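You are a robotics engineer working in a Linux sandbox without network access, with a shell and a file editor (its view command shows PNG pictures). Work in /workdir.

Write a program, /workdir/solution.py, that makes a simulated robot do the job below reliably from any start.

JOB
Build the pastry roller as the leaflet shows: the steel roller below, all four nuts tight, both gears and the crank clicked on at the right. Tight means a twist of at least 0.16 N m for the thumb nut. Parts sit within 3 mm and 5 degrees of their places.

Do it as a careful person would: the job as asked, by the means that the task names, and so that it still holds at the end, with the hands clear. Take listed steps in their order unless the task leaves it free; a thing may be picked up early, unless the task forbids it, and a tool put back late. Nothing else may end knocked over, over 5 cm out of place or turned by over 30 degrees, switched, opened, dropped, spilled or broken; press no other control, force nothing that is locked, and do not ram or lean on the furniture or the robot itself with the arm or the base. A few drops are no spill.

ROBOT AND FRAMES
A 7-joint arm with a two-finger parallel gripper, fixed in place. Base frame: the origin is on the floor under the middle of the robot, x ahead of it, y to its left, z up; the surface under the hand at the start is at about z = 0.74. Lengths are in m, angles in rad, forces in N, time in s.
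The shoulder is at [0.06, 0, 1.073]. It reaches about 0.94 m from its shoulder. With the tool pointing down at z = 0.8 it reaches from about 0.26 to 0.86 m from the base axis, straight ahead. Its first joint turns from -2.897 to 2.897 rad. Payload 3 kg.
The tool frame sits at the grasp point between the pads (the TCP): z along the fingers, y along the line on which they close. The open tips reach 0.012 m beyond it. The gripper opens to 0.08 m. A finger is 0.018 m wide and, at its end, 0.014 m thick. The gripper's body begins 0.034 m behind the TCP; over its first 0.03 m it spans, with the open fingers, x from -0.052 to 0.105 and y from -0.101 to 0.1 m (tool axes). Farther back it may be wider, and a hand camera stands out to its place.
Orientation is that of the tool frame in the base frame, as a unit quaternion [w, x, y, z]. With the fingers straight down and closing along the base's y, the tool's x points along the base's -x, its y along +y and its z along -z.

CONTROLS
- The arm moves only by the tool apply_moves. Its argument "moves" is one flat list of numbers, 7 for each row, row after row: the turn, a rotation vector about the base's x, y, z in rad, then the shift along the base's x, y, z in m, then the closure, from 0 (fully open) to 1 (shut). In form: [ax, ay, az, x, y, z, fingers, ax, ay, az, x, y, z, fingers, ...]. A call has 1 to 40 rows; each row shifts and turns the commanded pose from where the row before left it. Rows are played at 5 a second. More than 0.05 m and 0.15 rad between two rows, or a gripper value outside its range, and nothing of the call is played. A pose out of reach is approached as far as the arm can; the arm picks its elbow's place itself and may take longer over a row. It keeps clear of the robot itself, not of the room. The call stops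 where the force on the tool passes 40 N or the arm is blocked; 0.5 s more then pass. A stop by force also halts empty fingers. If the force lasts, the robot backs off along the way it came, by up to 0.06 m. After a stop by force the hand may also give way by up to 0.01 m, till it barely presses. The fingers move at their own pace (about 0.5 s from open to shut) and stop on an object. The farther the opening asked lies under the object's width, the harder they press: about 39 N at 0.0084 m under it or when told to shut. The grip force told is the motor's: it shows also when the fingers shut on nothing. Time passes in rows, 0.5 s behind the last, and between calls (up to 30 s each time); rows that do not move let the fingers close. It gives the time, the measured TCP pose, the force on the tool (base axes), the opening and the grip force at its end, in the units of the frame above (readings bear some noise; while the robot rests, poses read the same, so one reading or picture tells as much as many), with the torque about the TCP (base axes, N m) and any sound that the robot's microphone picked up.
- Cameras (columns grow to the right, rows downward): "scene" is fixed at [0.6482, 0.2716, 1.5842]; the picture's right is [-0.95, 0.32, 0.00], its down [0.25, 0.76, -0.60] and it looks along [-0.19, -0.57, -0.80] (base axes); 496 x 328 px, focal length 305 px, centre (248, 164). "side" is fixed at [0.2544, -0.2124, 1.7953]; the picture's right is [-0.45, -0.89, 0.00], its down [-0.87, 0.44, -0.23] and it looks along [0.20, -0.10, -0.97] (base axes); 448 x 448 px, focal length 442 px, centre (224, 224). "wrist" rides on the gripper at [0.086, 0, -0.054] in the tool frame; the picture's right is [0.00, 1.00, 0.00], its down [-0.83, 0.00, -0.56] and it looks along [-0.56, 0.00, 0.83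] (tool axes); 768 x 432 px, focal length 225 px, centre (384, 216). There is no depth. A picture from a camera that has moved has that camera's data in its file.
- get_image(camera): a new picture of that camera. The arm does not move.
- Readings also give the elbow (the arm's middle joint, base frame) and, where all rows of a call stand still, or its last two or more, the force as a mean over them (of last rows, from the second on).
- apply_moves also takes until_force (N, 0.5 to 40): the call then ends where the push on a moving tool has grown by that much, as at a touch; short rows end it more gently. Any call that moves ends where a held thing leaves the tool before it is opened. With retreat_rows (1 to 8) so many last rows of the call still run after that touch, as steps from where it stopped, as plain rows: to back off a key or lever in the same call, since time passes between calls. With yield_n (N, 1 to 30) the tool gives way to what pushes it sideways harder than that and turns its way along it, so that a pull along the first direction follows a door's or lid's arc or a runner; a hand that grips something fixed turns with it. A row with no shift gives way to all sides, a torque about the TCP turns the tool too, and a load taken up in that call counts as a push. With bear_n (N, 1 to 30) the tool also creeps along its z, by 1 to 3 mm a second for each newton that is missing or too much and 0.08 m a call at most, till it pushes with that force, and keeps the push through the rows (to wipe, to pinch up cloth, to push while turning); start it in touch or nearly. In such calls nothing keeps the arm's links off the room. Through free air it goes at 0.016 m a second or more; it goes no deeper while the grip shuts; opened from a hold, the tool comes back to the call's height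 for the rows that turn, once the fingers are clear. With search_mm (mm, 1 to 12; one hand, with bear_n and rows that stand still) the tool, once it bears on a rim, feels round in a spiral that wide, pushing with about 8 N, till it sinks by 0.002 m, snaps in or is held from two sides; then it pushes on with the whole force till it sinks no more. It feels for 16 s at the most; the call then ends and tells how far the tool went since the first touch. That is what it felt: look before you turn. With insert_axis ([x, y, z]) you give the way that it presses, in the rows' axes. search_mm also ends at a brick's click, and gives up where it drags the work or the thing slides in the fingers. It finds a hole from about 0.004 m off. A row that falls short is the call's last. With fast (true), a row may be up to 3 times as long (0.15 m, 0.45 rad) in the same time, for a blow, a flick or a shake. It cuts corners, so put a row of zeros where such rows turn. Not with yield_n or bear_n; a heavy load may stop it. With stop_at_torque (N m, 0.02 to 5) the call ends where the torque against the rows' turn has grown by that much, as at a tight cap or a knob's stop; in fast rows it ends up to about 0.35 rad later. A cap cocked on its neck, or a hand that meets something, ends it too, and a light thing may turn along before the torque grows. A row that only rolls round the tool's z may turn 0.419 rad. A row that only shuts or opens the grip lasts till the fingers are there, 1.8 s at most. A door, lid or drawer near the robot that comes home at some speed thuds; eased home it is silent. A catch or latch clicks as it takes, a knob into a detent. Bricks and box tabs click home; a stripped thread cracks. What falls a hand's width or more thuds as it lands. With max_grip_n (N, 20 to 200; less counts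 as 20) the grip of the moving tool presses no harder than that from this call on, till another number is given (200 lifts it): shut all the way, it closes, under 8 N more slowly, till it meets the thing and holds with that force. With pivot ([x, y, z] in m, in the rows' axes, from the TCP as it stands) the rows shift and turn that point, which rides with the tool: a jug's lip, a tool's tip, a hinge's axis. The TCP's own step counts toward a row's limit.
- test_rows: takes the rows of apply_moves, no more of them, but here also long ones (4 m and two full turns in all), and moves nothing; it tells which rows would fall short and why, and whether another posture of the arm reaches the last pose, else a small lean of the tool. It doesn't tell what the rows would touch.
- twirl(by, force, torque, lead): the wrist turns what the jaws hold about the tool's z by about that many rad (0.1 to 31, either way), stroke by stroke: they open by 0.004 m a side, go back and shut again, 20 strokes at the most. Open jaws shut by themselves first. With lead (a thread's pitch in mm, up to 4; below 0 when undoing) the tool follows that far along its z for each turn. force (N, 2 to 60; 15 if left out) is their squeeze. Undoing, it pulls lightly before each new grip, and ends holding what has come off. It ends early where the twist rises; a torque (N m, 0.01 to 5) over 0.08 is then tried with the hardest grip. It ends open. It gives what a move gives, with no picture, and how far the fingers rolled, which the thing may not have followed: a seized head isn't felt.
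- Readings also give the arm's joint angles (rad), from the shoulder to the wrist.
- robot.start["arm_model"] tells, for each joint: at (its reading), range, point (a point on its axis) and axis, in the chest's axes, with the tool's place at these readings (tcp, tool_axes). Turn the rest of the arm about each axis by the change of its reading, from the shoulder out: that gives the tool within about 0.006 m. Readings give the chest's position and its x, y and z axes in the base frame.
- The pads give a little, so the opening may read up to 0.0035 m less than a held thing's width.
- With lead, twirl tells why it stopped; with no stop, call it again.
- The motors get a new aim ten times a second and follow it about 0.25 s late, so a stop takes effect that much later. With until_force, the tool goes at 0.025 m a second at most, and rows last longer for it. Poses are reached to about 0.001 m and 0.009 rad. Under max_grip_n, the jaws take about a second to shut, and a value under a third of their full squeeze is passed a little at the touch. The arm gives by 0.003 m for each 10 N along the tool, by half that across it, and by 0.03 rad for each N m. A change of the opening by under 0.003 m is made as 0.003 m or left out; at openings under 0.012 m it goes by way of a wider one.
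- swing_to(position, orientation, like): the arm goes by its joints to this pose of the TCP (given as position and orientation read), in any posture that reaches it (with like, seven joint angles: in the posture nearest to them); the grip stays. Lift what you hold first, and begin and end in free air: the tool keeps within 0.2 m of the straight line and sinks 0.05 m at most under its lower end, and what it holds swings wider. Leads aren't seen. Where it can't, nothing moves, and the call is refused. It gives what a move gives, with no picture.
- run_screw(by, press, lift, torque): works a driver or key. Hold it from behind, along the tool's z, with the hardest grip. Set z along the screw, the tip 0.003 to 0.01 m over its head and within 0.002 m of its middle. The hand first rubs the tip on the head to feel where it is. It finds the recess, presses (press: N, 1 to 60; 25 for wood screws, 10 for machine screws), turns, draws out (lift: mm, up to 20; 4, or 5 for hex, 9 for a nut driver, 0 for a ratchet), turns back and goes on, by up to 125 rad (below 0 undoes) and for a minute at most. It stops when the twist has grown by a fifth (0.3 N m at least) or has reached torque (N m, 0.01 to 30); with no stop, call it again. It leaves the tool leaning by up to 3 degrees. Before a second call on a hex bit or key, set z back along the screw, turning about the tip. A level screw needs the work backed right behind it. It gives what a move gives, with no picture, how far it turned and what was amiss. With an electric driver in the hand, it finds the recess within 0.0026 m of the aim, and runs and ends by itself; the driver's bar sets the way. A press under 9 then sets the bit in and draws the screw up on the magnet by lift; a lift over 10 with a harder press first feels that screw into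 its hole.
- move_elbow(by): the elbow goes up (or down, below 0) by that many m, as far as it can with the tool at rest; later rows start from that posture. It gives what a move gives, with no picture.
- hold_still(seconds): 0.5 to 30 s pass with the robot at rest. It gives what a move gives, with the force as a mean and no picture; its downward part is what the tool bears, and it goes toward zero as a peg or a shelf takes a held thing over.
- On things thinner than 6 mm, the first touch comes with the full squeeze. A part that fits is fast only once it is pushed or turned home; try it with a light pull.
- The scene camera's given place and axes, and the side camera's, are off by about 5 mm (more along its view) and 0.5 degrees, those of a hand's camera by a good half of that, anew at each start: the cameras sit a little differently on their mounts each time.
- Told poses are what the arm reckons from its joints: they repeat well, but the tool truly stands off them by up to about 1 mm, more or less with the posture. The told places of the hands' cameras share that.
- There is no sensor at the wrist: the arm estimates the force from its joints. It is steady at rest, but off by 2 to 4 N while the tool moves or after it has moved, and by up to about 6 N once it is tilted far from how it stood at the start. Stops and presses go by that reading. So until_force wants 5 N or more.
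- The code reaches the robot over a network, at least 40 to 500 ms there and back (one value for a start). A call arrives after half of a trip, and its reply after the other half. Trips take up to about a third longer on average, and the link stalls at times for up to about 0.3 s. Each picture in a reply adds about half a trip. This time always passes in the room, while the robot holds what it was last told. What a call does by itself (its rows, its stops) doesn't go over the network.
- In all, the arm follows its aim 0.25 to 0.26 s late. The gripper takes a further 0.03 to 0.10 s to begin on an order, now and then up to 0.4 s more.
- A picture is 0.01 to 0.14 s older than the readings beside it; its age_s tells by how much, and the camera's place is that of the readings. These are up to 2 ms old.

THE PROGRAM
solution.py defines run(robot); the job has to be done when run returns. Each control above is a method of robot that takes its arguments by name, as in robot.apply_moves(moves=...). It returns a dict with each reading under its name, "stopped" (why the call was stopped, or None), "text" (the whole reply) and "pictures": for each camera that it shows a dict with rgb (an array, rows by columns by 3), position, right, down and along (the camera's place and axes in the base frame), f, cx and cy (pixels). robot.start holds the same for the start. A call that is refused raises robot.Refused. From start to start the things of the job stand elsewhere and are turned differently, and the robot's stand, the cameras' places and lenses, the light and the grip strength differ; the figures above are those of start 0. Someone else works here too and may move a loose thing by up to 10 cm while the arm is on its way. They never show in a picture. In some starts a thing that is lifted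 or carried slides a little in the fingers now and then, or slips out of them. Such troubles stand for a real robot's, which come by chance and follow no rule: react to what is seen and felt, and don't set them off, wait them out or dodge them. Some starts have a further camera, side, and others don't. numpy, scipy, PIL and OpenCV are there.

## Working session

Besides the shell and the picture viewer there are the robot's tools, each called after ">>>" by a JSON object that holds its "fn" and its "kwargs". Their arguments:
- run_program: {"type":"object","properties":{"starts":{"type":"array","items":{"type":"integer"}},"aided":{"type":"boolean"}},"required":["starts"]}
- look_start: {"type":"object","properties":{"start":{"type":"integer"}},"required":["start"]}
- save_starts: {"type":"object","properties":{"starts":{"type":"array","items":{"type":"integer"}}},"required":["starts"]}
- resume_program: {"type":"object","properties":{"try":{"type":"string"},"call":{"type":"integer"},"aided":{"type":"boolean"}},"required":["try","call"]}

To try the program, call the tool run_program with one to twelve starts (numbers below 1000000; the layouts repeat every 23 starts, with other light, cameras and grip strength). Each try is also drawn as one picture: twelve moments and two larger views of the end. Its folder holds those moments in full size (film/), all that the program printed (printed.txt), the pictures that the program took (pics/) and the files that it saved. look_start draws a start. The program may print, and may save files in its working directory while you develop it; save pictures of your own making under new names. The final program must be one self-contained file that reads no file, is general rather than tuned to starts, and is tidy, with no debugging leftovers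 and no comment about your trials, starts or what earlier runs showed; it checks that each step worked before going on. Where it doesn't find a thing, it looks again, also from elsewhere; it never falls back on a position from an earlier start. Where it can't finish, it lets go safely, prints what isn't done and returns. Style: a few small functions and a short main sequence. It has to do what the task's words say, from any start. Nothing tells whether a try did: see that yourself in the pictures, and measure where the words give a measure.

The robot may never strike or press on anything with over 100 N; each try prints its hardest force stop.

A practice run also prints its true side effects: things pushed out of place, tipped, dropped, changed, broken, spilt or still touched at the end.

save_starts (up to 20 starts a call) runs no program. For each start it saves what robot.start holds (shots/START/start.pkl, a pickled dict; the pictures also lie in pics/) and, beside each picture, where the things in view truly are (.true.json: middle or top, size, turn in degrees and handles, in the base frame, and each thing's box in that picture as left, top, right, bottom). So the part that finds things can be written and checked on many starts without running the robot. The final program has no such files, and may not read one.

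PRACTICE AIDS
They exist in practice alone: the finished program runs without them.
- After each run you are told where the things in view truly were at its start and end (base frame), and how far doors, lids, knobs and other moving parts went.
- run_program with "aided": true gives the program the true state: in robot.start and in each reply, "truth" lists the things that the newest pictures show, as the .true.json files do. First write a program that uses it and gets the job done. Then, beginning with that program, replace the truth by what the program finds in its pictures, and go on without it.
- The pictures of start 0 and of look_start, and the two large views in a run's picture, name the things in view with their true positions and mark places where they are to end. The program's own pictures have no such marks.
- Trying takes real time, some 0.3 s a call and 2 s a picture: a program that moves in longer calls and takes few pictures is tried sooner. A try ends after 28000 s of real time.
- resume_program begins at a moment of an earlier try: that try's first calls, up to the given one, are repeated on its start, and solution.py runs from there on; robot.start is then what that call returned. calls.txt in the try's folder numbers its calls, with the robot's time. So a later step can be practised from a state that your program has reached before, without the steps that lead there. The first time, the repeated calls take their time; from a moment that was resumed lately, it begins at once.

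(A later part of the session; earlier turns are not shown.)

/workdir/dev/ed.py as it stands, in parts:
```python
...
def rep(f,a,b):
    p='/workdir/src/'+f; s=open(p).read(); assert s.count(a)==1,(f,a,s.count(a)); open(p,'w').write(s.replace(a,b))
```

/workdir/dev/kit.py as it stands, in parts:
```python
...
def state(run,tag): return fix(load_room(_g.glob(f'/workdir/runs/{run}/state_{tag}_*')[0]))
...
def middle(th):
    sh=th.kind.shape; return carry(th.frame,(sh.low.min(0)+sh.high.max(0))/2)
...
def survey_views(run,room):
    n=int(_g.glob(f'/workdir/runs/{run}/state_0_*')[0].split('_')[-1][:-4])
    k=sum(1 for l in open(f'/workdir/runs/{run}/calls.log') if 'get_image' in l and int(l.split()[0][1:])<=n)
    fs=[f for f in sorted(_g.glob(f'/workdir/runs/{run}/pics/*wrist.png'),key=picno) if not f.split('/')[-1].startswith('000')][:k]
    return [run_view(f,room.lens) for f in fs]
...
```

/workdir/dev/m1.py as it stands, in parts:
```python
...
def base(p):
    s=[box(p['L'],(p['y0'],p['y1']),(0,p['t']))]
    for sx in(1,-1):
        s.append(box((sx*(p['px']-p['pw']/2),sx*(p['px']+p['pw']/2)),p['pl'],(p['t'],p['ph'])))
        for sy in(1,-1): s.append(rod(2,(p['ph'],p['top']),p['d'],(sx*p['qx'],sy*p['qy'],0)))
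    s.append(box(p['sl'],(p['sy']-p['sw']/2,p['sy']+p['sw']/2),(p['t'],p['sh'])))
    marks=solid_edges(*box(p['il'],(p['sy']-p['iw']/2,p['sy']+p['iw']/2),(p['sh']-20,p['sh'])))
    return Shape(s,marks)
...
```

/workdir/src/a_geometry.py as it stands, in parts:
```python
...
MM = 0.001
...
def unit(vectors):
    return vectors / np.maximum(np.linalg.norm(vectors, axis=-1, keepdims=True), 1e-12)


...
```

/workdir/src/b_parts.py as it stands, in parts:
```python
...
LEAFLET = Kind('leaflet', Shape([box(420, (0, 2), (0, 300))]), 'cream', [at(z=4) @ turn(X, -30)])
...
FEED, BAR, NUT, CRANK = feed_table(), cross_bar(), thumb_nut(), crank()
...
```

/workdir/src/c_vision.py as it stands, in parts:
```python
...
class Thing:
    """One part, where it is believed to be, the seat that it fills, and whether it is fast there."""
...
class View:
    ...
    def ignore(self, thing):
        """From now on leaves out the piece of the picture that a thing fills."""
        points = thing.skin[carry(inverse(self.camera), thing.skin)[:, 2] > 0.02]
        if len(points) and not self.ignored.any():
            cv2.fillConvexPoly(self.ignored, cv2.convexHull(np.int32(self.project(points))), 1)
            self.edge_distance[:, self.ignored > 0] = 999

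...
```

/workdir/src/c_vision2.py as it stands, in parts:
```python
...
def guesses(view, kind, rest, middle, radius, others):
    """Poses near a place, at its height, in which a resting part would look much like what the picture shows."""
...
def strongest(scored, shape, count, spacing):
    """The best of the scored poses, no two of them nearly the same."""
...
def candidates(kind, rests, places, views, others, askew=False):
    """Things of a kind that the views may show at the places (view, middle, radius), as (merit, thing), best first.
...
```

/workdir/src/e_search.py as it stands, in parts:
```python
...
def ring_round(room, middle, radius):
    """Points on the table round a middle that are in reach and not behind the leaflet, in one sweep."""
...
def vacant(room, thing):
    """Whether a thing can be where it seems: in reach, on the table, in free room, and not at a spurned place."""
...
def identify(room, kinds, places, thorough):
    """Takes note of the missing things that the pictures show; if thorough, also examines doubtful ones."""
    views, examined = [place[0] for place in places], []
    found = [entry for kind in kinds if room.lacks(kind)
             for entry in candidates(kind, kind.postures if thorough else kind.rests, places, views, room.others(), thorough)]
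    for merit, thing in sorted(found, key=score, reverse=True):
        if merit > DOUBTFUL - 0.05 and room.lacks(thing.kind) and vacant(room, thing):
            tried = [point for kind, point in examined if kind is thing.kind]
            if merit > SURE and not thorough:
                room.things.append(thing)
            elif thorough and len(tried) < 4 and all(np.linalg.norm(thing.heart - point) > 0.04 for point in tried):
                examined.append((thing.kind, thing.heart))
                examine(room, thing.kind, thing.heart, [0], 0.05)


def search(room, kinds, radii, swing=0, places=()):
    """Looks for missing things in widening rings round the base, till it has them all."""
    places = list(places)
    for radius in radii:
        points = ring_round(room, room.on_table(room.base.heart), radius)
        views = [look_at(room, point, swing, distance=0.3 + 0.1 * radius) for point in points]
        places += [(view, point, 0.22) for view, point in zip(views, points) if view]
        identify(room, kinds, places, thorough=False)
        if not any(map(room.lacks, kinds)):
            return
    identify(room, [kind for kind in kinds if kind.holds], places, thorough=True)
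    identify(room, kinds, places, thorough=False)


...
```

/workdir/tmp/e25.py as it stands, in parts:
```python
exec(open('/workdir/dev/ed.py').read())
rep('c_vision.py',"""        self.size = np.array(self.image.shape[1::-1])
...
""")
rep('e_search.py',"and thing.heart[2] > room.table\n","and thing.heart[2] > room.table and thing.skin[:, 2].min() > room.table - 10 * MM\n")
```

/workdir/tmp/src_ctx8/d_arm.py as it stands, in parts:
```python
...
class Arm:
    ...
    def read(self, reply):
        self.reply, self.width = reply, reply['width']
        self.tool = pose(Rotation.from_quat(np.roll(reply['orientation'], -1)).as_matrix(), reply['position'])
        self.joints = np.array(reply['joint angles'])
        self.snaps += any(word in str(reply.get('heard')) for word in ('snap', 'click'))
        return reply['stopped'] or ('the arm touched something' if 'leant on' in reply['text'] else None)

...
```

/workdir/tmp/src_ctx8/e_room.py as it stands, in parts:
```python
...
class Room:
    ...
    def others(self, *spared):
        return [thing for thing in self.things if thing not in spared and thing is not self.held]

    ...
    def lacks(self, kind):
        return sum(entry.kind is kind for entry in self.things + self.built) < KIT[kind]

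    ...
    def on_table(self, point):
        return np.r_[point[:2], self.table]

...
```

```bash
cd /workdir; cat src/g_steps.py src/h_main.py
```

```text
# ---------------------------------------------------------------- taking and letting go

SHOVES = either_way((0, 0, 0, 9, 0, 0), (0, 0, 0, 0, 9, 0), (0, 0, 12, 0, 0, 0))
SLIDES = either_way((0, 9, 0, 0, 0, 0), (0, 0, 0, 7, 0, 0), (0, 0, 0, 0, 0, 5), (0, 20, 0, 0, 0, 0), (0, 0, 0, 15, 0, 0))


def relook(room, thing):
    """Measures a loose thing anew from the hand's present place; gives the pose change that this makes."""
    view, others, before = room.look(), room.others(thing), thing.frame
    merit = refit(thing, view, ON_TABLE, others, SHOVES) * np.clip(2 * paint_share(thing, [view], others), 0.6, 1)
    if merit > DOUBTFUL and turn_about(thing, [view], others):
        raise Trouble(f'the {thing.kind.name} lies the other way round')
    thing.frame = min(thing.frame @ thing.kind.twins, key=lambda frame: apart(before, frame)[1])
    note('relook', round(merit, 2), rel(before, thing.frame).round(1))
    distance, angle = apart(before, thing.frame)
    moved = distance > 6 * MM or angle > 8
    if merit < (SURE if moved else DOUBTFUL):
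        thing.frame = before
        if thing not in room.fresh:
            room.forget(thing)
            raise Trouble(f'the {thing.kind.name} is not as it was')
    elif moved:
        raise Trouble(f'the {thing.kind.name} has moved')
    return thing.frame @ inverse(before)


def withdraw(room, distance=0.05):
    """Takes the open hand out by the first straight way that is clear, or else by the roomiest."""
    arm, cloud = room.arm, room.cloud()

    def roominess(way):
        poses = [shift(step * way) @ arm.tool for step in np.linspace(6 * MM, distance, 7)]
        reached = arm.model.solve(poses[-1], arm.joints) is not None
        return min(MARGIN, *(room.clearance(tool, arm.opening, cloud) for tool in poses)) - (not reached)

    back, inward = -arm.tool[:3, 2], unit((arm.model.shoulder - arm.tool[:3, 3]) * (1, 1, 0))
    way = max([back, Z, unit(back + Z), unit(back * (1, 1, 0)), unit(Z + inward)], key=roominess)
    arm.move(shift(distance * way) @ arm.aim, pace=0.015)


def sight(room):
    """Measures how the held thing sits in the fingers, believing in a slide only on good grounds; gives the picture."""
    view, thing, before = room.look(), room.held, room.in_hand
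    slid, others, axes = Thing(thing.kind, thing.frame), room.others(), view.tool[:3, :3]
    merit = fit(thing, [view], STEADY, others, (4, 3, 2, 1.5, 1.5), axes)
    other = refit(slid, view, IN_HAND, others, SLIDES, axes)
    shown, left = (len(view.outline(one, others)) for one in (thing, slid))
    if other > max(merit + (0.06 if min(shown, left) >= 48 else 0.35), DOUBTFUL) and left >= min(48, 0.7 * shown):
        thing.frame = slid.frame
    room.in_hand = inverse(view.tool) @ thing.frame
    note('sight', round(merit, 2), round(other, 2), rel(inverse(before), inverse(room.in_hand)).round(1), view=view)
    return view


def pick(room, plan):
    """Takes a thing as planned and lifts it."""
    arm, thing, width = room.arm, plan.thing, plan.hold.width
    arm.opening = plan.pick.opening
    room.misses.append(plan.pick.tool)
    room.travel(plan.pick.tool @ at(z=-50), plan.pick.tool)
    room.misses.pop()
    tool, room.fresh = relook(room, thing) @ plan.pick.tool, []
    stopped = arm.steer(tool, pace=0.01, until_force=12)
    if not stopped or apart(tool, arm.tool)[0] < 3 * MM:
        arm.jaws(*np.arange(arm.opening - 3 * MM, width - 3 * MM, -3 * MM), 0, 0)
    note('grip', stopped, round((arm.width - width) / MM, 1))
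    if not width - 4.5 * MM < arm.width < width + 2 * MM or arm.width < 1.5 * MM:
        room.misses.append(plan.pick.tool)
        arm.jaws(plan.pick.opening)
        room.forget(thing)
        raise Trouble(f'the grip on the {thing.kind.name} failed')
    room.held, room.in_hand, room.grip, room.origin = thing, inverse(plan.hold.frame), width, (thing.frame, tool)
    room.misses = []
    if thing.kind is FEED:
        room.lost += [(kind, thing.heart) for kind in KIT if kind.holds and room.lacks(kind)]
    room.expect_free(arm.move(shift(0.045 * Z) @ arm.aim, pace=0.015))
    sight(room)


def let_go(room):
    room.held = None
    room.arm.jaws(room.grip + 2 * MM, room.grip + PLAY)
    withdraw(room)


def hover(room, goal):
    """Brings the held thing to where its way to the goal begins; gives the picture, its place and the stance."""
    hold = Hold(inverse(room.in_hand), room.grip, 0)
    stance = best_place(room, hold, goal._replace(margin=0.3 * MM), room.cloud())
    if stance.cost == np.inf:
        raise Trouble(f'the {room.held.kind.name} does not sit well in the hand')
    target = stance.tool @ room.in_hand
    room.travel(*(shift(-back * goal.way) @ stance.tool for back in (goal.lead, stance.short)))
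    return sight(room), target, stance.short


def put_down(room, goal):
    """Sets the held thing down at a resting place."""
    thing, (_, target, short) = room.held, hover(room, goal)
    room.arm.steer(shift((short or -2 * MM) * Z) @ target @ inverse(room.in_hand), pace=0.005, until_force=8)
    room.expect_held()
    thing.frame = target
    let_go(room)


def shove(room, plan):
    """Pushes a thing along with the shut fingers; it has to be looked for again after that."""
    arm, thing = room.arm, plan.thing
    arm.opening = 3 * MM
    room.travel(at(z=50) @ plan.pick.tool, plan.place.tool)
    stopped = arm.steer(plan.pick.tool, pace=0.005, until_force=8) or arm.move(plan.place.tool, pace=0.005, until_force=15)
    note('shoved', (arm.tool - plan.place.tool)[:3, 3] / MM, arm.reply['force'], stopped)
    thing.frame = shift((arm.tool - plan.pick.tool)[:3, 3] * (1, 1, 0)) @ thing.frame
    room.forget(thing)
    withdraw(room)


# ---------------------------------------------------------------- fitting

HOME, TWIST = 1.9 * MM, 0.25
TWIRLING = holds((0, 0, 5.5), 28, Y, -Z, (0, 2, -2, 4, -4))


def track_base(room, views):
    """Follows the base through small shifts; tells whether the pictures show it about where it was."""
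    others = [thing for thing in room.things if thing is not room.base]
    steady, shifted = Thing(room.base.kind, room.base.frame), Thing(room.base.kind, room.base.frame)
    merit = fit(steady, views, (0.05, 0.05, 0.2, 1.5, 1.5, 0.5), others, (4, 3, 2, 1.5, 1.5))
    other = fit(shifted, views, (0.1, 0.1, 5, 5, 5, 0.5), others, (16, 12, 8, 6, 4, 3, 2, 1.5, 1.5))
    note('base', round(merit, 2), round(other, 2), rel(room.base.frame, steady.frame).round(1)[2:], rel(room.base.frame, shifted.frame).round(1)[2:])
    if max(merit, other) > DOUBTFUL:
        room.move_base(shifted.frame if other > merit + 0.05 else steady.frame)
    return max(merit, other) > DOUBTFUL


def view_base(room, point):
    """Pictures of a point of the base from three sides, which also settle where the base stands now."""
    views, kind = looks(room, point, ((-60, 55), (0, 50), (60, 55)), 0.2), room.base.kind
    if not track_base(room, views):
        wide = looks(room, room.base.heart + 0.05 * Z, ((-50, 60), (0, 56), (50, 60)), 0.32)
        places = [(view, room.on_table(room.base.heart), 0.15) for view in wide]
        for merit, base in candidates(kind, kind.rests, places, wide, [])[:1]:
            note('base found', round(merit, 2), rel(room.base.frame, base.frame).round(1))
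            room.move_base(base.frame if merit > DOUBTFUL else room.base.frame)
    return views


def lacking(room, thing, seat):
    """How far a thing stands before its seat, along the way in."""
    return (inverse(room.base.frame) @ thing.frame - seat.frame)[:3, 3] @ -seat.way


def insert(room, seat):
    """Lines the held part up with its guide by sight and pushes it along; tells whether it went."""
    arm, thing, goal, snaps = room.arm, room.held, goal_at(room, seat), room.arm.snaps
    view, target, short = hover(room, goal)
    target, must_click = inverse(room.base.frame) @ target, seat.kind in CLICKING and not short
    if not track_base(room, [view]):
        view_base(room, room.base.heart + 0.08 * Z)
        return False

    def tool_at(back):
        return room.base.frame @ shift(-back * seat.way) @ target @ inverse(room.in_hand)

    for back in (14 * MM, 4 * MM):
        room.expect_free(arm.steer(tool_at(seat.entry + back), pace=0.01))
        sight(room)
    arm.steer(tool_at(short or -3 * MM), pace=0.005, until_force=seat.push)
    for attempt in range(4):
        room.expect_held()
        sight(room)
        note('went', round(lacking(room, thing, seat) / MM, 1), round(short / MM, 1), arm.reply['force'], arm.snaps)
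        if arm.snaps > snaps if must_click else lacking(room, thing, seat) < short + seat.leeway:
            return True
        if attempt == 0 and lacking(room, thing, seat) > seat.entry - 6 * MM:
            arm.move(rest=3, bear_n=10, search_mm=4, insert_axis=goal.way.tolist())
            room.expect_held()
        if attempt < 3 and np.array(arm.reply['force']) @ -goal.way < 15:
            rest = lacking(room, Thing(thing.kind, arm.tool @ room.in_hand), seat) - (short or -3 * MM)
            arm.move(shift(rest * goal.way) @ arm.aim, pace=0.004, until_force=seat.push)
    arm.move(shift((lacking(room, thing, seat) - goal.lead) * goal.way) @ arm.aim, pace=0.01)
    room.expect_held()
    return False


def deliver(room, seat):
    thing, snaps = room.held, room.arm.snaps
    if not any(insert(room, seat) for _ in range(3)):
        raise Trouble(f'the {thing.kind.name} does not go on')
    thing.seat, thing.fast = seat, room.arm.snaps > snaps
    let_go(room)


def match_on_guide(room, seat, views):
    """The part on the guide of a seat that best explains the pictures, as (merit, thing)."""
    others = [thing for thing in room.others() if thing.seat is not seat]
    backs = np.arange(0, seat.entry + 2 * MM, 3 * MM if len(seat.kind.fits) == 1 else 8 * MM)
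    things = [Thing(seat.kind, room.base.frame @ shift(-back * seat.way) @ seat.frame @ spin)
              for back in backs for spin in seat.kind.fits]
    return max(((settle(thing, views, others, (2,) * 6) - 0.04 * (lacking(room, thing, seat) > HOME), thing)
                for thing in things), key=score)


def inspect(room, seat):
    """Finds how far the part on a seat's guide is from home, looking from more sides if it seems not to be."""
    views = [room.look()]
    merit, seen = match_on_guide(room, seat, views)
    note('inspect', round(merit, 2), rel(room.base.frame @ seat.frame, seen.frame).round(1), view=views[0], things=[seen])
    if merit < SURE or lacking(room, seen, seat) > HOME * (1 + (seat.kind in CLICKING)):
        views = view_base(room, seen.heart)
        merit, seen = match_on_guide(room, seat, views)
        note('again', round(merit, 2), rel(room.base.frame @ seat.frame, seen.frame).round(1), view=views[-1], things=[seen])
    turn_about(seen, views, [thing for thing in room.others() if thing.seat is not seat])
    return seen if merit > FAIR else None


def press_home(room, thing):
    """Pushes a part along its guide with the fingertips."""
    arm, goal, cloud = room.arm, goal_at(room, thing.seat), room.cloud(thing)
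    goal, snaps = goal._replace(lead=lacking(room, thing, thing.seat) + 15 * MM), arm.snaps
    goal = goal._replace(slide=0 if thing.kind in CLICKING else goal.lead - 18 * MM)
    stance = min((best_place(room, push, goal, cloud) for push in thing.kind.pushes), key=score, default=Stance(np.inf))
    if stance.cost < np.inf:
        arm.opening = stance.opening
        start, end = (shift(-back * goal.way) @ stance.tool for back in (goal.lead, stance.short or -4 * MM))
        room.travel(start, end)
        stopped = arm.move(end, pace=0.004, until_force=16)
        note('pressed', round(stance.cost, 1), bool(stopped), arm.reply['force'], arm.snaps, view=True)
        thing.fast = thing.fast or arm.snaps > snaps
        arm.move(start, pace=0.01)


def tighten(room, nut):
    """Runs a nut down its post till the twist is reached."""
    arm, height = room.arm, lacking(room, nut, nut.seat)
    leaning = (best_place(room, hold, goal_at(room, nut.seat), room.cloud(nut)) for hold in TWIRLING)
    stance = next((stance for stance in leaning if stance.cost < np.inf), None)
    if not stance:
        raise Hopeless('the thumb nut is out of reach')
    arm.opening = stance.opening
    room.travel(shift((height + 0.03) * Z) @ stance.tool, stance.tool)
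    for _ in range(6):
        room.expect_free(arm.steer(shift(height * Z) @ stance.tool, pace=0.01))
        stopped = arm.act('twirl', by=15, lead=PITCH, torque=TWIST)
        height = max(height - arm.reply['fingers rolled'] / (2 * np.pi) * PITCH * MM, 0)
        note('twirl', stopped, arm.reply['fingers rolled'], round(height / MM, 1), round((arm.tool - stance.tool)[2, 3] / MM, 1))
        if stopped:
            nut.fast = 'torque asked for' in stopped
            break
    withdraw(room)


def secure(room, seat):
    """Checks the part on a seat; tells whether it is home and fast, and otherwise works on it."""
    thing, seen = room.seated(seat), inspect(room, seat)
    if not seen or lacking(room, seen, seat) > seat.entry - 3 * MM:
        room.forget(thing)
        raise Trouble(f'the {seat.kind.name} is not on its guide')
    thing.frame = seen.frame
    if min(apart(thing.frame, frame)[1] for frame in goal_at(room, seat).frames) > 90:
        thing.seat, room.fresh = None, [thing]
        raise Trouble(f'the {seat.kind.name} is the wrong way round')
    if seat.kind in CLICKING and thing.fast:
        return True
    if lacking(room, thing, seat) < HOME and (thing.fast or seat.kind not in (NUT, *CLICKING)):
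        return True
    if seat.kind is NUT:
        tighten(room, thing)
    elif seat.kind.pushes:
        press_home(room, thing)
    else:
        thing.seat, room.fresh = None, [thing]
    return False


def put_back(room):
    """Sets the held thing down where it came from, or else at a resting place, or else just as it was taken."""
    thing, hold, cloud = room.held, Hold(inverse(room.in_hand), room.grip, 0), room.cloud()
    for frame in [room.origin[0], *resting_places(room, thing)]:
        goal = Goal(frame @ thing.kind.twins)
        if best_place(room, hold, goal, cloud).cost < np.inf:
            return put_down(room, goal)
    room.travel(shift(0.06 * Z) @ room.origin[1], room.origin[1])
    room.arm.steer(room.origin[1], pace=0.005, until_force=8)
    room.forget(thing)
    let_go(room)


def recover(room, seat):
    """After a trouble: measures the base anew, frees the hand, and notices a part that fell onto its guide."""
    if not room.held and room.clearance(room.arm.tool, room.arm.opening, room.cloud()) < 20 * MM:
        withdraw(room)
    views = view_base(room, carry(room.base.frame, seat.frame[:3, 3]))
    if room.held:
        put_back(room)
    elif room.lacks(seat.kind) and not room.seated(seat):
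        merit, seen = match_on_guide(room, seat, views)
        if merit > FAIR and lacking(room, seen, seat) < seat.entry - 3 * MM:
            seen.seat = seat
            room.things.append(seen)


def fetch(room, seat):
    """Moves one part: to the seat if that can be, else so as to prepare that."""
    lost, room.lost = room.lost, []
    for kind, point in lost:
        if room.lacks(kind):
            find_near(room, kind, point)
    if not room.loose(seat.kind):
        find(room, seat.kind)
    plan = plan_step(room, seat)
    if not plan:
        for thing in room.loose(seat.kind):
            room.spurned.append(thing.heart)
            room.forget(thing)
        room.misses = []
        raise Trouble(f'the {seat.kind.name} cannot be gripped')
    if not plan.hold:
        return shove(room, plan)
    note('plan', plan.thing.kind.name, bool(plan.goal.seat), round(plan.cost, 1), rel(np.eye(4), plan.hold.frame).round(0))
    pick(room, plan)
    if plan.goal.seat:
        deliver(room, seat)
    else:
        put_down(room, plan.goal)


def fill(room, seat):
    """Gets a part into a seat, starting over from what can be seen whenever a step goes wrong."""
    troubles, troubled = collections.Counter(), False
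    for _ in range(40):
        try:
            if troubled:
                recover(room, seat)
                troubled = False
            elif not room.seated(seat):
                fetch(room, seat)
            elif secure(room, seat):
                return room.merge(room.seated(seat))
        except Trouble as trouble:
            print(f'{seat.kind.name}: {trouble}')
            note('TROUBLE', str(trouble), view=True)
            troubles[str(trouble)] += 1
            if troubles[str(trouble)] > 5 or isinstance(trouble, Hopeless):
                raise
            troubled = True
    raise Trouble(f'the {seat.kind.name} is not fitted')


# ---------------------------------------------------------------- the job

def stand_clear(room):
    """Sets down whatever is held and takes the hand up, away from the work."""
    for _ in range(3):
        with contextlib.suppress(Trouble):
            if room.held:
                put_back(room)
            top = room.climb(room.arm.joints, room.table + 0.3, room.cloud())
            if top is not None:
                room.arm.move(room.arm.model.forward(top)[0])
            return


def run(robot):
    room = Room(robot)
    try:
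        survey(room)
        for seat in SEATS:
            fill(room, seat)
        print('The pastry roller is built.')
    except Trouble as trouble:
        print(f'Stopped because {trouble}. Not fitted:', ', '.join(seat.kind.name for seat in SEATS[len(room.built):]))
    stand_clear(room)
```

```bash
cd /workdir; cat dev/build.py dev/mk.sh dev/full.py dev/r_all.py dev/r_drop.py dev/kit.py dev/lg.sh dev/ed.py; cat tmp/t71.py
```

```text
import sys,glob
parts=sorted(glob.glob('/workdir/src/*.py'))
s=''.join(open(p).read() for p in parts)
for extra in sys.argv[1:]: s+='\n\n'+open(extra).read()
open('/workdir/solution.py','w').write(s)
cd /workdir && python3 dev/build.py dev/rec.py dev/aid.py "$@" && python3 -m py_compile solution.py
_R={}
def note(*a,view=None,things=None):
    room=_R['room']
    if view is True: view=room.look()
    tag=''
    if view is not None:
        _R['n']=_R.get('n',0)+1; tag=f"[{_R['n']}]"
        _pk.dump(dict(told=view.told,camera=view.camera,focal=view.focal,centre=view.centre,width=room.arm.width,pic=_R['pic'],joints=room.arm.joints,state=pack(room),extra=[(t.kind.name,t.frame) for t in things or []]),open(f"v{_R['n']}.pkl",'wb'))
    if a[0]=='spot':
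        sh=things[0].kind.shape; c=carry(things[0].frame,(sh.low.min(0)+sh.high.max(0))/2)
        tag='err %.0f '%(1000*min([np.linalg.norm(np.array(t['centre'])-c) for t in _R.get('truth') or [] if t['name']==a[1]]+[0.999]))+tag
    with open('log.txt','a') as f: print(f'#{room.robot.n}',*[np.array2string(x,separator=' ',precision=1).replace('  ',' ') if isinstance(x,np.ndarray) else x for x in a],tag,file=f)
def true_err(room,seat):
    T=[t for t in _R.get('truth') or [] if t['name']==seat.kind.name]
    if not T: return None
    d=[carry(inverse(room.base.frame),np.array(t['centre']))-seat.frame[:3,3] for t in T]
    return (min(d,key=np.linalg.norm)*1000).round(1)
def dev_room(robot):
    rec=Rec(robot); room=Room(rec); _R['room']=room; _R['pic']=0
    gi=rec.get_image
    def get_image(**k):
        r=gi(**k); _R['truth']=r.get('truth'); _R['pic']+=1; return r
    rec.get_image=get_image
    return room
def dev_build(room,first=0,last=99):
    t0=_tm.process_time(); w0=_tm.time()
    try:
        for i,seat in list(enumerate(SEATS))[first:last]:
            _pk.dump(pack(room),open(f'state_{i}_{room.robot.n}.pkl','wb')); note('SEAT',i,seat.kind.name,f'cpu {_tm.process_time()-t0:.0f} wall {_tm.time()-w0:.0f} rss {__import__("resource").getrusage(0).ru_maxrss>>10}')
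            fill(room,seat)
            note('TRUE',true_err(room,seat))
        stand_clear(room); note('END',view=True); print('done')
    except Trouble as e: print('GAVE UP',e); note('GAVE UP',e)
    finally: _pk.dump(pack(room),open(f'state_end_{room.robot.n}.pkl','wb'))
def run(robot):
    room=dev_room(robot); survey(room); note('missing',[k.name for k in KIT if room.lacks(k)],'yaw err',[round((t['yaw']-bearing(room.base.frame[:3,0])+180)%360-180) for t in robot.start.get('truth') or [] if 'base' in t['name']][:1],rel(np.eye(4),room.lens).round(1)); dev_build(room)
import os as _os2
_rng=np.random.default_rng([SEED,int(_os2.getcwd().split('start')[-1])])
for _i in range(11,15): SEATS[_i]=SEATS[_i]._replace(frame=at(z=7.5)@SEATS[_i].frame,entry=8*MM,leeway=4*MM)
def tighten(room,nut): nut.fast=True
_hover=hover; _seen=[]
def hover(room,goal):
    if goal.seat and not any(s is goal.seat for s in _seen):
        _seen.append(goal.seat)
        if _rng.random()<PROB:
            arm=room.arm; stance=best_place(room,Hold(inverse(room.in_hand),room.grip,0),goal._replace(margin=0.3*MM),room.cloud())
            if stance.cost<np.inf:
                g=shift(-goal.lead*goal.way)@stance.tool; cloud=room.cloud(); end=room.posture(g,stance.tool,cloud); up,over=room.route(end,0.1,cloud)
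                P=[arm.aim]+[arm.model.forward(q)[0] for q in np.linspace(up,over,9)]+[g]; rows=[]
                for a,b in zip(P,P[1:]):
                    st=twist(a,b); n=int(max(np.linalg.norm(st[:3])/0.14,np.linalg.norm(st[3:])/0.045))+1; rows+=[[*(st/n),1]]*n
                L=np.cumsum([np.linalg.norm(r[3:6])+0.03*np.linalg.norm(r[:3]) for r in rows]); f=_rng.random(); k=int(np.searchsorted(L,f*L[-1]))
                rows=np.array(rows[:k+3]+[[0]*6+[1]]*3); rows[max(k-1,0):k+3,6]=1-(room.grip+9*MM)/OPEN
                for i in range(0,len(rows),40): arm.call('apply_moves',moves=rows[i:i+40].ravel().tolist())
                arm.aim=arm.tool; note('DROP',room.held.kind.name,round(f,2),carry(inverse(room.base.frame),arm.tool[:3,3]).round(3)*1000,arm.width); room.expect_held()
    return _hover(room,goal)
exec(open('/workdir/dev/look.py').read().replace("__name__=='__main__':\n    ims","False:\n    ims"))
def fix(room):
    for t in room.things: t.frame=pose(Rotation.from_matrix(t.frame[:3,:3]).as_matrix(),t.frame[:3,3])
    return room
def state(run,tag): return fix(load_room(_g.glob(f'/workdir/runs/{run}/state_{tag}_*')[0]))
def chain(room,seat):
    for k in range(5):
        t0=time.time(); plan=plan_step(room,seat)
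        if not plan: print('NONE',f'{time.time()-t0:.0f}s'); return False
        plan.thing.frame=plan.place.tool@inverse(plan.hold.frame)
        print(plan.thing.kind.name,bool(plan.goal.seat),round(plan.cost,1),rel(np.eye(4),plan.hold.frame).round(0),plan.thing.frame[2,:3].round(1),f'{time.time()-t0:.0f}s',flush=True)
        if plan.goal.seat: return True
def truth_things(s):
    T={}
    for f in _g.glob(f'/workdir/shots/{s}/pics/*.true.json'):
        for t in json.load(open(f))['things']: T[(t['name'],tuple(np.round(t['centre'],2)))]=t
    return list(T.values())
def middle(th):
    sh=th.kind.shape; return carry(th.frame,(sh.low.min(0)+sh.high.max(0))/2)
def compare(room,s):
    T=truth_things(s%23); out=[]
    for th in room.things:
        c=[np.array(t['centre']) for t in T if t['name']==th.kind.name]
        if len(c)==KIT[th.kind]>0:
            d=min(np.linalg.norm(x-middle(th)) for x in c)
            if d>0.005: out.append(f'{th.kind.name} {d*1000:.0f}mm {middle(th).round(2)}')
    return out,[k.name for k in KIT if room.lacks(k)],[t.kind.name for t in room.things if t.kind is LEAFLET]
def survey_views(run,room):
    n=int(_g.glob(f'/workdir/runs/{run}/state_0_*')[0].split('_')[-1][:-4])
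    k=sum(1 for l in open(f'/workdir/runs/{run}/calls.log') if 'get_image' in l and int(l.split()[0][1:])<=n)
    fs=[f for f in sorted(_g.glob(f'/workdir/runs/{run}/pics/*wrist.png'),key=picno) if not f.split('/')[-1].startswith('000')][:k]
    return [run_view(f,room.lens) for f in fs]
def views_between(run,lens,n0,n1):
    L=[l for l in open(f'/workdir/runs/{run}/calls.log')]; W={}; w=0.08; ns=[]
    for l in L:
        if '| width: ' in l: w=float(l.split('| width: ')[1].split()[0])
        if 'get_image' in l: ns.append((int(l.split()[0][1:]),w))
    fs=[f for f in sorted(_g.glob(f'/workdir/runs/{run}/pics/*wrist.png'),key=picno) if picno(f)]
    fs=fs[len(fs)-len(ns):]
    return [run_view(f,lens,max(w,1e-4)) for f,(n,w) in zip(fs,ns) if n0<=n<=n1]
def top(room,th,size=480,half=0.25,hands=()):
    im=np.full((size,size,3),235,np.uint8); c=th.heart[:2]; k=size/(2*half)
    P=[(t.skin,t is th) for t in room.things]+[(carry(h,hand(20).skin),2) for h in hands]
    pts=np.vstack([np.c_[p,np.full(len(p),f)] for p,f in P]); pts=pts[np.argsort(pts[:,2]+10*(pts[:,3]==1))]
    for x,y,z,f in pts:
        u,v=int(size/2-(y-c[1])*k),int(size/2-(x-c[0])*k); g=int(np.clip((z-0.74)/0.25,0,1)*255)
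        cv2.circle(im,(u,v),2,(255,0,0) if f==1 else (255,160,0) if f==2 else (0,g,255-g),-1)
    s=room.arm.model.shoulder[:2]-c; s=s/np.linalg.norm(s)*60; cv2.arrowedLine(im,(70,70),(int(70-s[1]),int(70-s[0])),(0,0,0),2)
    return im
def quiet_chain(room,seat):
    out=[]
    for k in range(6):
        plan=plan_step(room,seat)
        if not plan: return out+['NONE']
        th=plan.thing
        if not plan.hold: th.frame=plan.place.tool@inverse(plan.pick.tool)@th.frame; out.append('drag%.0f'%(1000*apart(plan.pick.tool,plan.place.tool)[0])); continue
        th.frame=plan.place.tool@inverse(plan.hold.frame); out.append(f'{th.kind.name[:4]}{plan.cost:.0f}')
        if plan.goal.seat: return out
        c=((th.frame@th.kind.twins)[:,2,:3]@np.array(th.kind.lies)[:,2,:3].T).max(0)
        if c.max()<0.99: th.frame=shift(room.on_table(th.heart))@th.kind.lies[c.argmax()]; out.append('tips')
    return out+['LOOP']
for d in /workdir/runs/$1_start${2:-*}; do echo "== ${d##*_}"; grep -E 'DROP|TROUBLE|spot|doubted|GAVE|END|shoved|missing|pressed|base found|plan .* False' $d/log.txt | sed 's/the force on the tool passed its limit at 40 N.*/40N/; s/TROUBLE the /T /; s/ bearing//; s/\[[^]]*\] 0.0 $//' | cut -c1-${3:-96}; done
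def sub(fn,a,b,cnt=1):
    fn='/workdir/'+fn; s=open(fn).read(); assert a in s,(fn,a); open(fn,'w').write(s.replace(a,b) if cnt==0 else s.replace(a,b,cnt))
def between(fn,a,b,new):
    fn='/workdir/'+fn; s=open(fn).read(); i=s.index(a); j=s.index(b,i) if b else len(s); open(fn,'w').write(s[:i]+new+s[j:])
def rep(f,a,b):
    p='/workdir/src/'+f; s=open(p).read(); assert s.count(a)==1,(f,a,s.count(a)); open(p,'w').write(s.replace(a,b))
exec(open('/workdir/dev/kit.py').read())
if sys.argv[1]=='off': View.ignore=lambda s,t:None
def ex(room,kind,point,h,r):
    ex.n+=1; t=recognise(room,kind,[(v,room.on_table(point),r) for v in best_views(V,Thing(kind,shift(point)),room.others(),3)],V)
    if t: room.things.append(t); ex.ok+=1
examine=ex; note=lambda *a,**k:None
for run in sys.argv[2:]:
    s=int(run.split('start')[1]); room=state(run,0); V=survey_views(run,room); t0=time.time(); ex.n=ex.ok=0
    room.things=[t for t in room.things if t is room.base or t.kind is LEAFLET]; mid=room.on_table(room.base.heart)
    P=[(v,mid,0.26) for v in V[:5]]; k=7; used=V[:5]
    for radius in (0.33,0.55):
        for p in ring_round(room,mid,radius):
            for v in V[7:]:
                d=unit(p-v.told[:3,3])@v.told[:3,2]
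                if d>0.9995 and v not in used: P.append((v,p,0.22)); used.append(v); break
        identify(room,list(KIT),P,False)
        if not any(map(room.lacks,KIT)): break
    a=[k.name for k in KIT if room.lacks(k)]; V=used
    if a: identify(room,[k for k in KIT if k.holds],P,True); identify(room,list(KIT),P,False)
    print(run,len(P),'first',a,'ex',ex.ok,'/',ex.n,compare(room,s)[:2],f'{time.time()-t0:.0f}s',flush=True)
```

```bash
cd /workdir; cut -c1-170 runs/039_start94/log.txt | grep -vE 'sight|relook|base |went|grip|inspect' | head -60; cat tmp/t72.py
```

```text
#88 spot feed table 0.62 [71. -3. 76.] [ 0. -0. 1.] err 671 [1]
#101 missing ['double bearing', 'bearing cover'] yaw err [0] [0.1 0.2 0. 1.5 2.1 1.1] 
#101 SEAT 0 bottom bearing cpu 0 wall 0 rss 360 
#101 plan bottom bearing True 1.9 [127. 127.  0.  0.  0.  6.] 
#113 TROUBLE the bottom bearing slipped out [3]
#139 spot bottom bearing 0.83 [59. 42. 75.] [-0. -0. 1.] err 1 [4]
#139 plan bottom bearing True 1.9 [127. 127.  0.  0.  0.  6.] 
#160 TRUE [ 0.4 0.1 -1.7] 
#160 SEAT 1 bottom bearing cpu 13 wall 80 rss 360 
#160 plan bottom bearing True 2.7 [ 119. -119.  16.  0.  0.  6.] 
#169 DROP bottom bearing 0.21 [-173.  41. 218.] 0.0 
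#170 TROUBLE the bottom bearing slipped out [12]
#196 spot bottom bearing 0.76 [58. 34. 75.] [-1. -0. 0.] err 1 [13]
#209 spot bottom bearing 0.73 [58. 34. 75.] [-1. 0. -0.] err 1 [14]
#209 plan bottom bearing False 4.0 [-52. 91. -91. -8. 33.  0.] 
#226 plan bottom bearing True 4.4 [ 91. 91. -52.  0. 15.  6.] 
#253 TRUE [-0.4 -1.5 -1.4] 
#253 SEAT 2 steel roller cpu 39 wall 234 rss 360 
#253 plan wooden roller False 3.0 [180.  0.  0.  0.  0.  0.] 
#271 plan steel roller True 3.0 [178.  0. 23.  0.  0.  0.] 
#293 TRUE [20.3 0.3 -1. ] 
#293 SEAT 3 feed table cpu 43 wall 266 rss 360 
#293 plan feed table False 3.7 [-119. 119.  16.  56. -18.  53.] 
#298 TROUBLE the feed table is not as it was [32]
#323 spot feed table 0.62 [71. -4. 75.] [0. 0.1 1. ] err 676 [33]
#323 plan feed table True 3.8 [ 127. -127.  0.  56. -18.  53.] 
#358 spot feed table 0.61 [72. -4. 75.] [-0. -0.1 1. ] err 680 [35]
#385 spot feed table 0.59 [71. -4. 77.] [-0. -0. 1.] err 673 [37]
#385 plan feed table True 3.7 [127. 127.  0. 56. 18. 53.] 
#432 spot feed table 0.5 [68. 8. 82.] [-0. -0.2 1. ] err 563 [39]
#445 spot feed table 0.57 [71. 8. 79.] [ 0.2 -0.1 1. ] err 568 [40]
#445 plan feed table True 4.4 [127. 127.  0. 56. 18. 53.] 
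#479 spot feed table 0.61 [71. 8. 82.] [ 0. -0.5 0.9] err 583 [42]
#479 plan feed table True 3.8 [-119. -119. -16.  56.  18.  53.] 
#513 spot feed table 0.6 [71. 8. 82.] [ 0. -0.5 0.9] err 583 [44]
#513 plan feed table True 3.9 [ 127. -127.  0.  56.  18.  53.] 
#550 spot feed table 0.59 [71. 8. 82.] [ 0. -0.5 0.9] err 583 [46]
#550 plan feed table True 4.0 [ 119. -119.  16.  56.  0.  53.] 
exec(open('/workdir/dev/kit.py').read())
run='039_start94'; room=state(run,0); V=survey_views(run,room); room.things=[t for t in room.things if t.kind is not FEED]
mid=room.on_table(room.base.heart); P=[(v,mid,0.26) for v in V[:5]]; used=V[:5]
for radius in (0.33,0.55):
    for p in ring_round(room,mid,radius):
        for v in V[7:]:
            if unit(p-v.told[:3,3])@v.told[:3,2]>0.9995 and v not in used: P.append((v,p,0.22)); used.append(v); break
        else: print('no view',p)
print([(V.index(v),tuple(p[:2].round(2).tolist())) for v,p,r in P[5:]])
for kind,p in ((DOUBLE,(0.701,0.377,0.761)),(FEED,(0.396,0.558,0.77))):
    p=np.array(p)
    for v,m,r in P:
        if np.linalg.norm((m-p)[:2])<r+0.03:
            for o in room.others():
                if o.kind is LEAFLET: v.ignore(o)
            for rest in kind.rests:
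                G=guesses(v,kind,rest,m,r,room.others())
                print(kind.name,V.index(v),round(np.linalg.norm((m-p)[:2]),2),v.sees(p[None],room.others()),[(round(float(s),2),round(1000*np.linalg.norm(middle(Thing(kind,f))-p))) for s,f in G])
```

View /workdir/runs/039_start94/pics/000_scene.png

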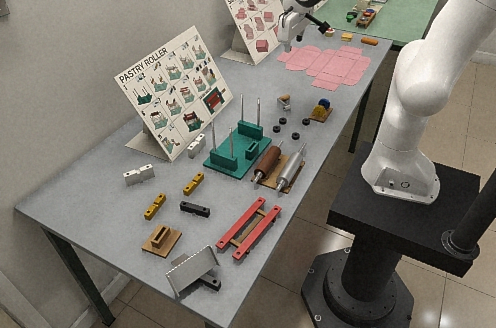

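```bash
cd /workdir; cat > tmp/t73.py <<'E'
exec(open('/workdir/dev/kit.py').read())
run='039_start94'; room=state(run,0); V=survey_views(run,room); room.things=[t for t in room.things if t.kind is not FEED]
mid=room.on_table(room.base.heart); P=[(v,mid,0.26) for v in V[:5]]; used=V[:5]
for radius in (0.33,0.55):
    for p in ring_round(room,mid,radius):
        for v in V[7:]:
            if unit(p-v.told[:3,3])@v.told[:3,2]>0.9995 and v not in used: P.append((v,p,0.26)); used.append(v); break
for v in used:
    for o in room.others():
        if o.kind is LEAFLET: v.ignore(o)
kind=FEED; p=np.array((0.396,0.558,0.77)); t0=time.time()
S=[(s,f,i,j) for i,(v,m,r) in enumerate(P) for j,rest in enumerate(kind.postures) for s,f in guesses(v,kind,rest,m,r,room.others())]
print(len(S),time.time()-t0)
for sp in (3,30,60):
    print(sp)
    for s,f,i,j in strongest(S,kind.shape,18,sp*MM):
        th=Thing(kind,f); print('  ',round(float(s),2),i,j,middle(th).round(2),round(1000*np.linalg.norm(middle(th)-p)),vacant(room,th))
E
OMP_NUM_THREADS=1 timeout 500 python3 tmp/t73.py
```

```text
280 11.49115252494812
3
   0.56 4 2 [0.54 0.42 0.76] 195 False
   0.51 6 0 [0.23 0.2  0.79] 395 True
   0.51 12 1 [ 0.2  -0.33  0.8 ] 916 True
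   0.5 6 1 [0.23 0.19 0.8 ] 408 True
   0.5 0 3 [0.44 0.15 0.79] 414 False
   0.49 6 0 [0.23 0.18 0.79] 410 True
   0.48 1 3 [0.44 0.1  0.79] 458 False
   0.48 8 0 [0.55 0.04 0.79] 537 False
   0.48 6 2 [0.25 0.16 0.76] 428 False
   0.48 10 1 [0.22 0.48 0.8 ] 192 True
   0.47 0 1 [0.48 0.21 0.8 ] 360 False
   0.47 2 2 [0.39 0.09 0.76] 465 False
   0.47 8 1 [0.55 0.04 0.8 ] 541 False
   0.47 9 3 [0.63 0.65 0.79] 256 True
   0.46 6 1 [0.3  0.17 0.8 ] 398 False
   0.46 0 3 [0.43 0.11 0.79] 452 False
   0.46 0 0 [0.35 0.17 0.79] 391 True
   0.46 2 2 [0.63 0.07 0.76] 542 False
30
   0.56 4 2 [0.54 0.42 0.76] 195 False
   0.51 6 0 [0.23 0.2  0.79] 395 True
   0.51 12 1 [ 0.2  -0.33  0.8 ] 916 True
   0.5 0 3 [0.44 0.15 0.79] 414 False
   0.48 1 3 [0.44 0.1  0.79] 458 False
   0.48 8 0 [0.55 0.04 0.79] 537 False
   0.48 6 2 [0.25 0.16 0.76] 428 False
   0.48 10 1 [0.22 0.48 0.8 ] 192 True
   0.47 0 1 [0.48 0.21 0.8 ] 360 False
   0.47 2 2 [0.39 0.09 0.76] 465 False
   0.47 9 3 [0.63 0.65 0.79] 256 True
   0.46 6 1 [0.3  0.17 0.8 ] 398 False
   0.46 0 0 [0.35 0.17 0.79] 391 True
   0.46 2 2 [0.63 0.07 0.76] 542 False
   0.46 6 2 [0.25 0.36 0.76] 250 True
   0.46 2 0 [0.33 0.13 0.79] 431 False
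   0.46 5 0 [0.47 0.34 0.79] 237 True
   0.45 6 1 [0.22 0.27 0.8 ] 337 True
60
   0.56 4 2 [0.54 0.42 0.76] 195 False
   0.51 6 0 [0.23 0.2  0.79] 395 True
   0.51 12 1 [ 0.2  -0.33  0.8 ] 916 True
   0.5 0 3 [0.44 0.15 0.79] 414 False
   0.48 8 0 [0.55 0.04 0.79] 537 False
   0.48 6 2 [0.25 0.16 0.76] 428 False
   0.48 10 1 [0.22 0.48 0.8 ] 192 True
   0.47 0 1 [0.48 0.21 0.8 ] 360 False
   0.47 9 3 [0.63 0.65 0.79] 256 True
   0.46 6 1 [0.3  0.17 0.8 ] 398 False
   0.46 2 2 [0.63 0.07 0.76] 542 False
   0.46 6 2 [0.25 0.36 0.76] 250 True
   0.46 5 0 [0.47 0.34 0.79] 237 True
   0.45 6 1 [0.22 0.27 0.8 ] 337 True
   0.45 2 1 [0.5  0.26 0.8 ] 319 True
   0.45 4 2 [0.51 0.33 0.76] 257 False
   0.45 13 1 [ 0.71 -0.46  0.8 ] 1063 True
   0.45 10 2 [0.3  0.64 0.76] 133 True
```

```bash
cd /workdir; cp -r src tmp/src_ctx9; cat > tmp/e30.py <<'E'
exec(open('/workdir/dev/ed.py').read())
rep('e_search.py',"""    found = [entry for kind in kinds if room.lacks(kind)
             for entry in candidates(kind, kind.postures if thorough else kind.rests, places, views, room.others(), thorough)]
""","""    groups = [[place] for place in places] if thorough else [places]
    found = [entry for kind in kinds if room.lacks(kind) for group in groups
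             for entry in candidates(kind, kind.postures if thorough else kind.rests, group, views, room.others(), thorough)]
""")
rep('e_search.py',"places += [(view, point, 0.22) for","places += [(view, point, 0.26) for")
E
python3 tmp/e30.py; sed -i 's/P.append((v,p,0.22))/P.append((v,p,0.26))/' tmp/t71.py; python3 dev/build.py; head -c 600 dev/look.py; OMP_NUM_THREADS=1 timeout 570 python3 tmp/t71.py on 039_start94
```

```text
exec(open('/workdir/dev/rehearse.py').read().replace("__name__=='__main__'","False"))
def note(*a,**k): print(*a)
def picno(f): return int(f.split('/')[-1].split('_')[0])
def load_v(d,n):
    D=pickle.load(open(f'{d}/v{n}.pkl','rb')); S=D['state']; room=Room(Fake(S['start'])); unpack(room,S)
    fs=sorted(_g.glob(d+'/pics/*wrist.png'),key=picno); 
    if len(fs)>1 and fs[0].split('/')[-1].startswith('000'): fs=fs[1:]
    v=None
    for f in fs[max(0,D['pic']-8):D['pic']+1]:
        j=json.load(open(f[:-4]+'.json')); j=j.get('camera',j) if isinstance(j.get('camera'),dict) else j
        if np.a039_start94 14 first ['feed table', 'bearing cover'] ex 1 / 1 ([], ['bearing cover']) 147s
```

```bash
cd /workdir; sh dev/lg.sh 039 102 120; grep -nE 'SEAT 1[1-4]|inspect|again|went' runs/039_start102/log.txt | tail -32 | cut -c1-130
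```

```text
== start102
#89 spot thumb nut 0.75 [ 62. -28. 75.] [-0. -0. 1.] err 1 [1]
#89 missing [] yaw err [0] [ 0.4 -0.3 -0.2 1.3 0.8 -2.5] 
#153 plan wooden roller False 0.9 [180.  0.  0.  0.  0.  0.] 
#241 DROP wooden roller 0.15 
#242 T wooden roller slipped out [41]
#268 spot wooden roller 0.87 [54. -8. 77.] [0. 0. 1.] err 1 [42]
#318 T cover is not as it was [55]
#344 spot cover 0.83 [85. 35. 75.] [-0. 0. 1.] err 1 [56]
#357 spot cover 0.83 [85. 35. 75.] [0. 0. 1.] err 0 [57]
#389 DROP cross bar 0.02 
#390 T cross bar slipped out [65]
#416 spot cross bar 0.73 [60. 19. 76.] [ 0. -0. 1.] err 1 [66]
#447 DROP cross bar 0.13 
#448 T cross bar slipped out [74]
#474 spot cross bar 0.79 [55. 19. 76.] [ 0. -0. 1.] err 0 [75]
#526 DROP thumb nut 0.87 
#527 T thumb nut slipped out [90]
#566 spot thumb nut 0.65 [72. -4. 92.] [-0. -0. 1.] err 1 [91]
#579 spot thumb nut 0.6 [72. -4. 92.] [-0. -0. 1.] err 2 [92]
#674 plan crank False 5.8 [101. 101. -42. 12.  7.  0.] 
#734 pressed 1.4 False [-0.7, -4.7, 1.7] 1 [125]
#750 plan blue gear False 2.0 [ 0. 165.  0.  0.  0.  5.] 
#791 plan crank False 1.9 [ -0. 127. -127.  39.  4. -60.] 
#816 DROP crank 0.86 
#817 T crank slipped out [139]
#843 spot crank 0.68 [75. 13. 75.] [0. 1. 0.] err 999 [140]
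#856 spot crank 0.68 [75. 14. 75.] [0. 1. 0.] err 999 [141]
#881 END [148]
137:#379 inspect 0.82 [ 0.2 -0.1 0.1 -0.1 0.5 -0.2] [63]
157:#434 went -0.5 0.0 [-2.1, 0.6, 5.3] 0 
158:#437 inspect 0.88 [-0.2 0.4 0.2 0.2 0.3 -0.3] [72]
178:#492 went -0.3 0.0 [-5.1, -0.2, 6.5] 0 
179:#495 inspect 0.84 [-0.2 0.8 0.3 -0.6 -0.1 0.9] [81]
181:#495 SEAT 11 thumb nut cpu 49 wall 407 rss 351 
191:#513 went 0.4 0.0 [-1.0, -0.4, 0.1] 0 
192:#516 inspect 0.89 [ 0.3 0.2 0. -1.2 -0.5 -0.3] [87]
193:#517 inspect 0.86 [ 0.3 0.2 0. -1.2 -0.6 -0.2] [88]
195:#517 SEAT 12 thumb nut cpu 52 wall 431 rss 351 
214:#597 went -1.2 0.0 [2.0, 1.8, 1.6] 0 
215:#600 inspect 0.88 [-0. -0.  0. -0.8 -0.4 -0.5] [98]
216:#601 inspect 0.83 [ 0.  0.3 0. -0.5 -0.6 -0.4] [99]
218:#601 SEAT 13 thumb nut cpu 84 wall 579 rss 351 
228:#619 went -0.2 0.0 [-1.3, -0.9, 1.9] 0 
229:#622 inspect 0.74 [-0.4 0.5 0.  0.3 -0.7 2.1] [105]
231:#635 again 0.9 [-0.1 0.5 -0. -0. -0.5 1. ] [106]
232:#636 inspect 0.87 [-0.2 -0.2 -0. -0.2 -0.2 -0.1] [107]
234:#636 SEAT 14 thumb nut cpu 88 wall 615 rss 351 
244:#657 went -0.1 0.0 [-2.0, -1.2, 1.6] 0 
245:#660 inspect 0.09 [ 0.1 0. -0.  0.1 0.1 4.9] [113]
247:#673 again 0.92 [-0.4 0.5 -0. -0. -0.3 0.5] [114]
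248:#674 inspect 1.0 [-0.3 -0.2 -0. -0.2 -0.1 -0.3] [115]
265:#712 went 28.5 27.0 [0.0, -1.7, -2.9] 0 
266:#715 inspect 0.7 [-0.  0. -0.3 32.5 -0.6 1.4] [123]
268:#729 again 0.84 [ 0. -0.2 -0.7 29.5 0.1 -0.8] [124]
270:#736 inspect 0.0 [0. 0. 0. 0. 0. 0.] [126]
272:#750 again 0.9 [-0.  0.3 0.1 -0.2 -0.3 -0.2] [127]
289:#788 went 0.8 0.0 [-2.6, -4.3, 2.4] 2 
290:#791 inspect 0.67 [-0.  0.2 0.1 0.1 0.1 -1.2] [135]
316:#876 went 2.4 0.0 [1.8, -6.9, -1.1] 3 
317:#879 inspect 0.63 [-13.4 -2.5 -0.7  0.4 -0.5 -1.1] [147]
```

```bash
cd /workdir; ls runs/039_start102 | grep -v pkl; ls runs/039_start102/film; python3 dev/look.py 039_start102:148 039_start102:115 039_start102:107 039_start102:99
```

```text
calls.log
calls.txt
film
film.png
log.txt
pics
printed.txt
solution.py
00_0s.png
01_34s.png
02_99s.png
03_164s.png
04_229s.png
05_319s.png
06_397s.png
07_546s.png
08_750s.png
09_926s.png
10_1084s.png
11_1227s.png
```

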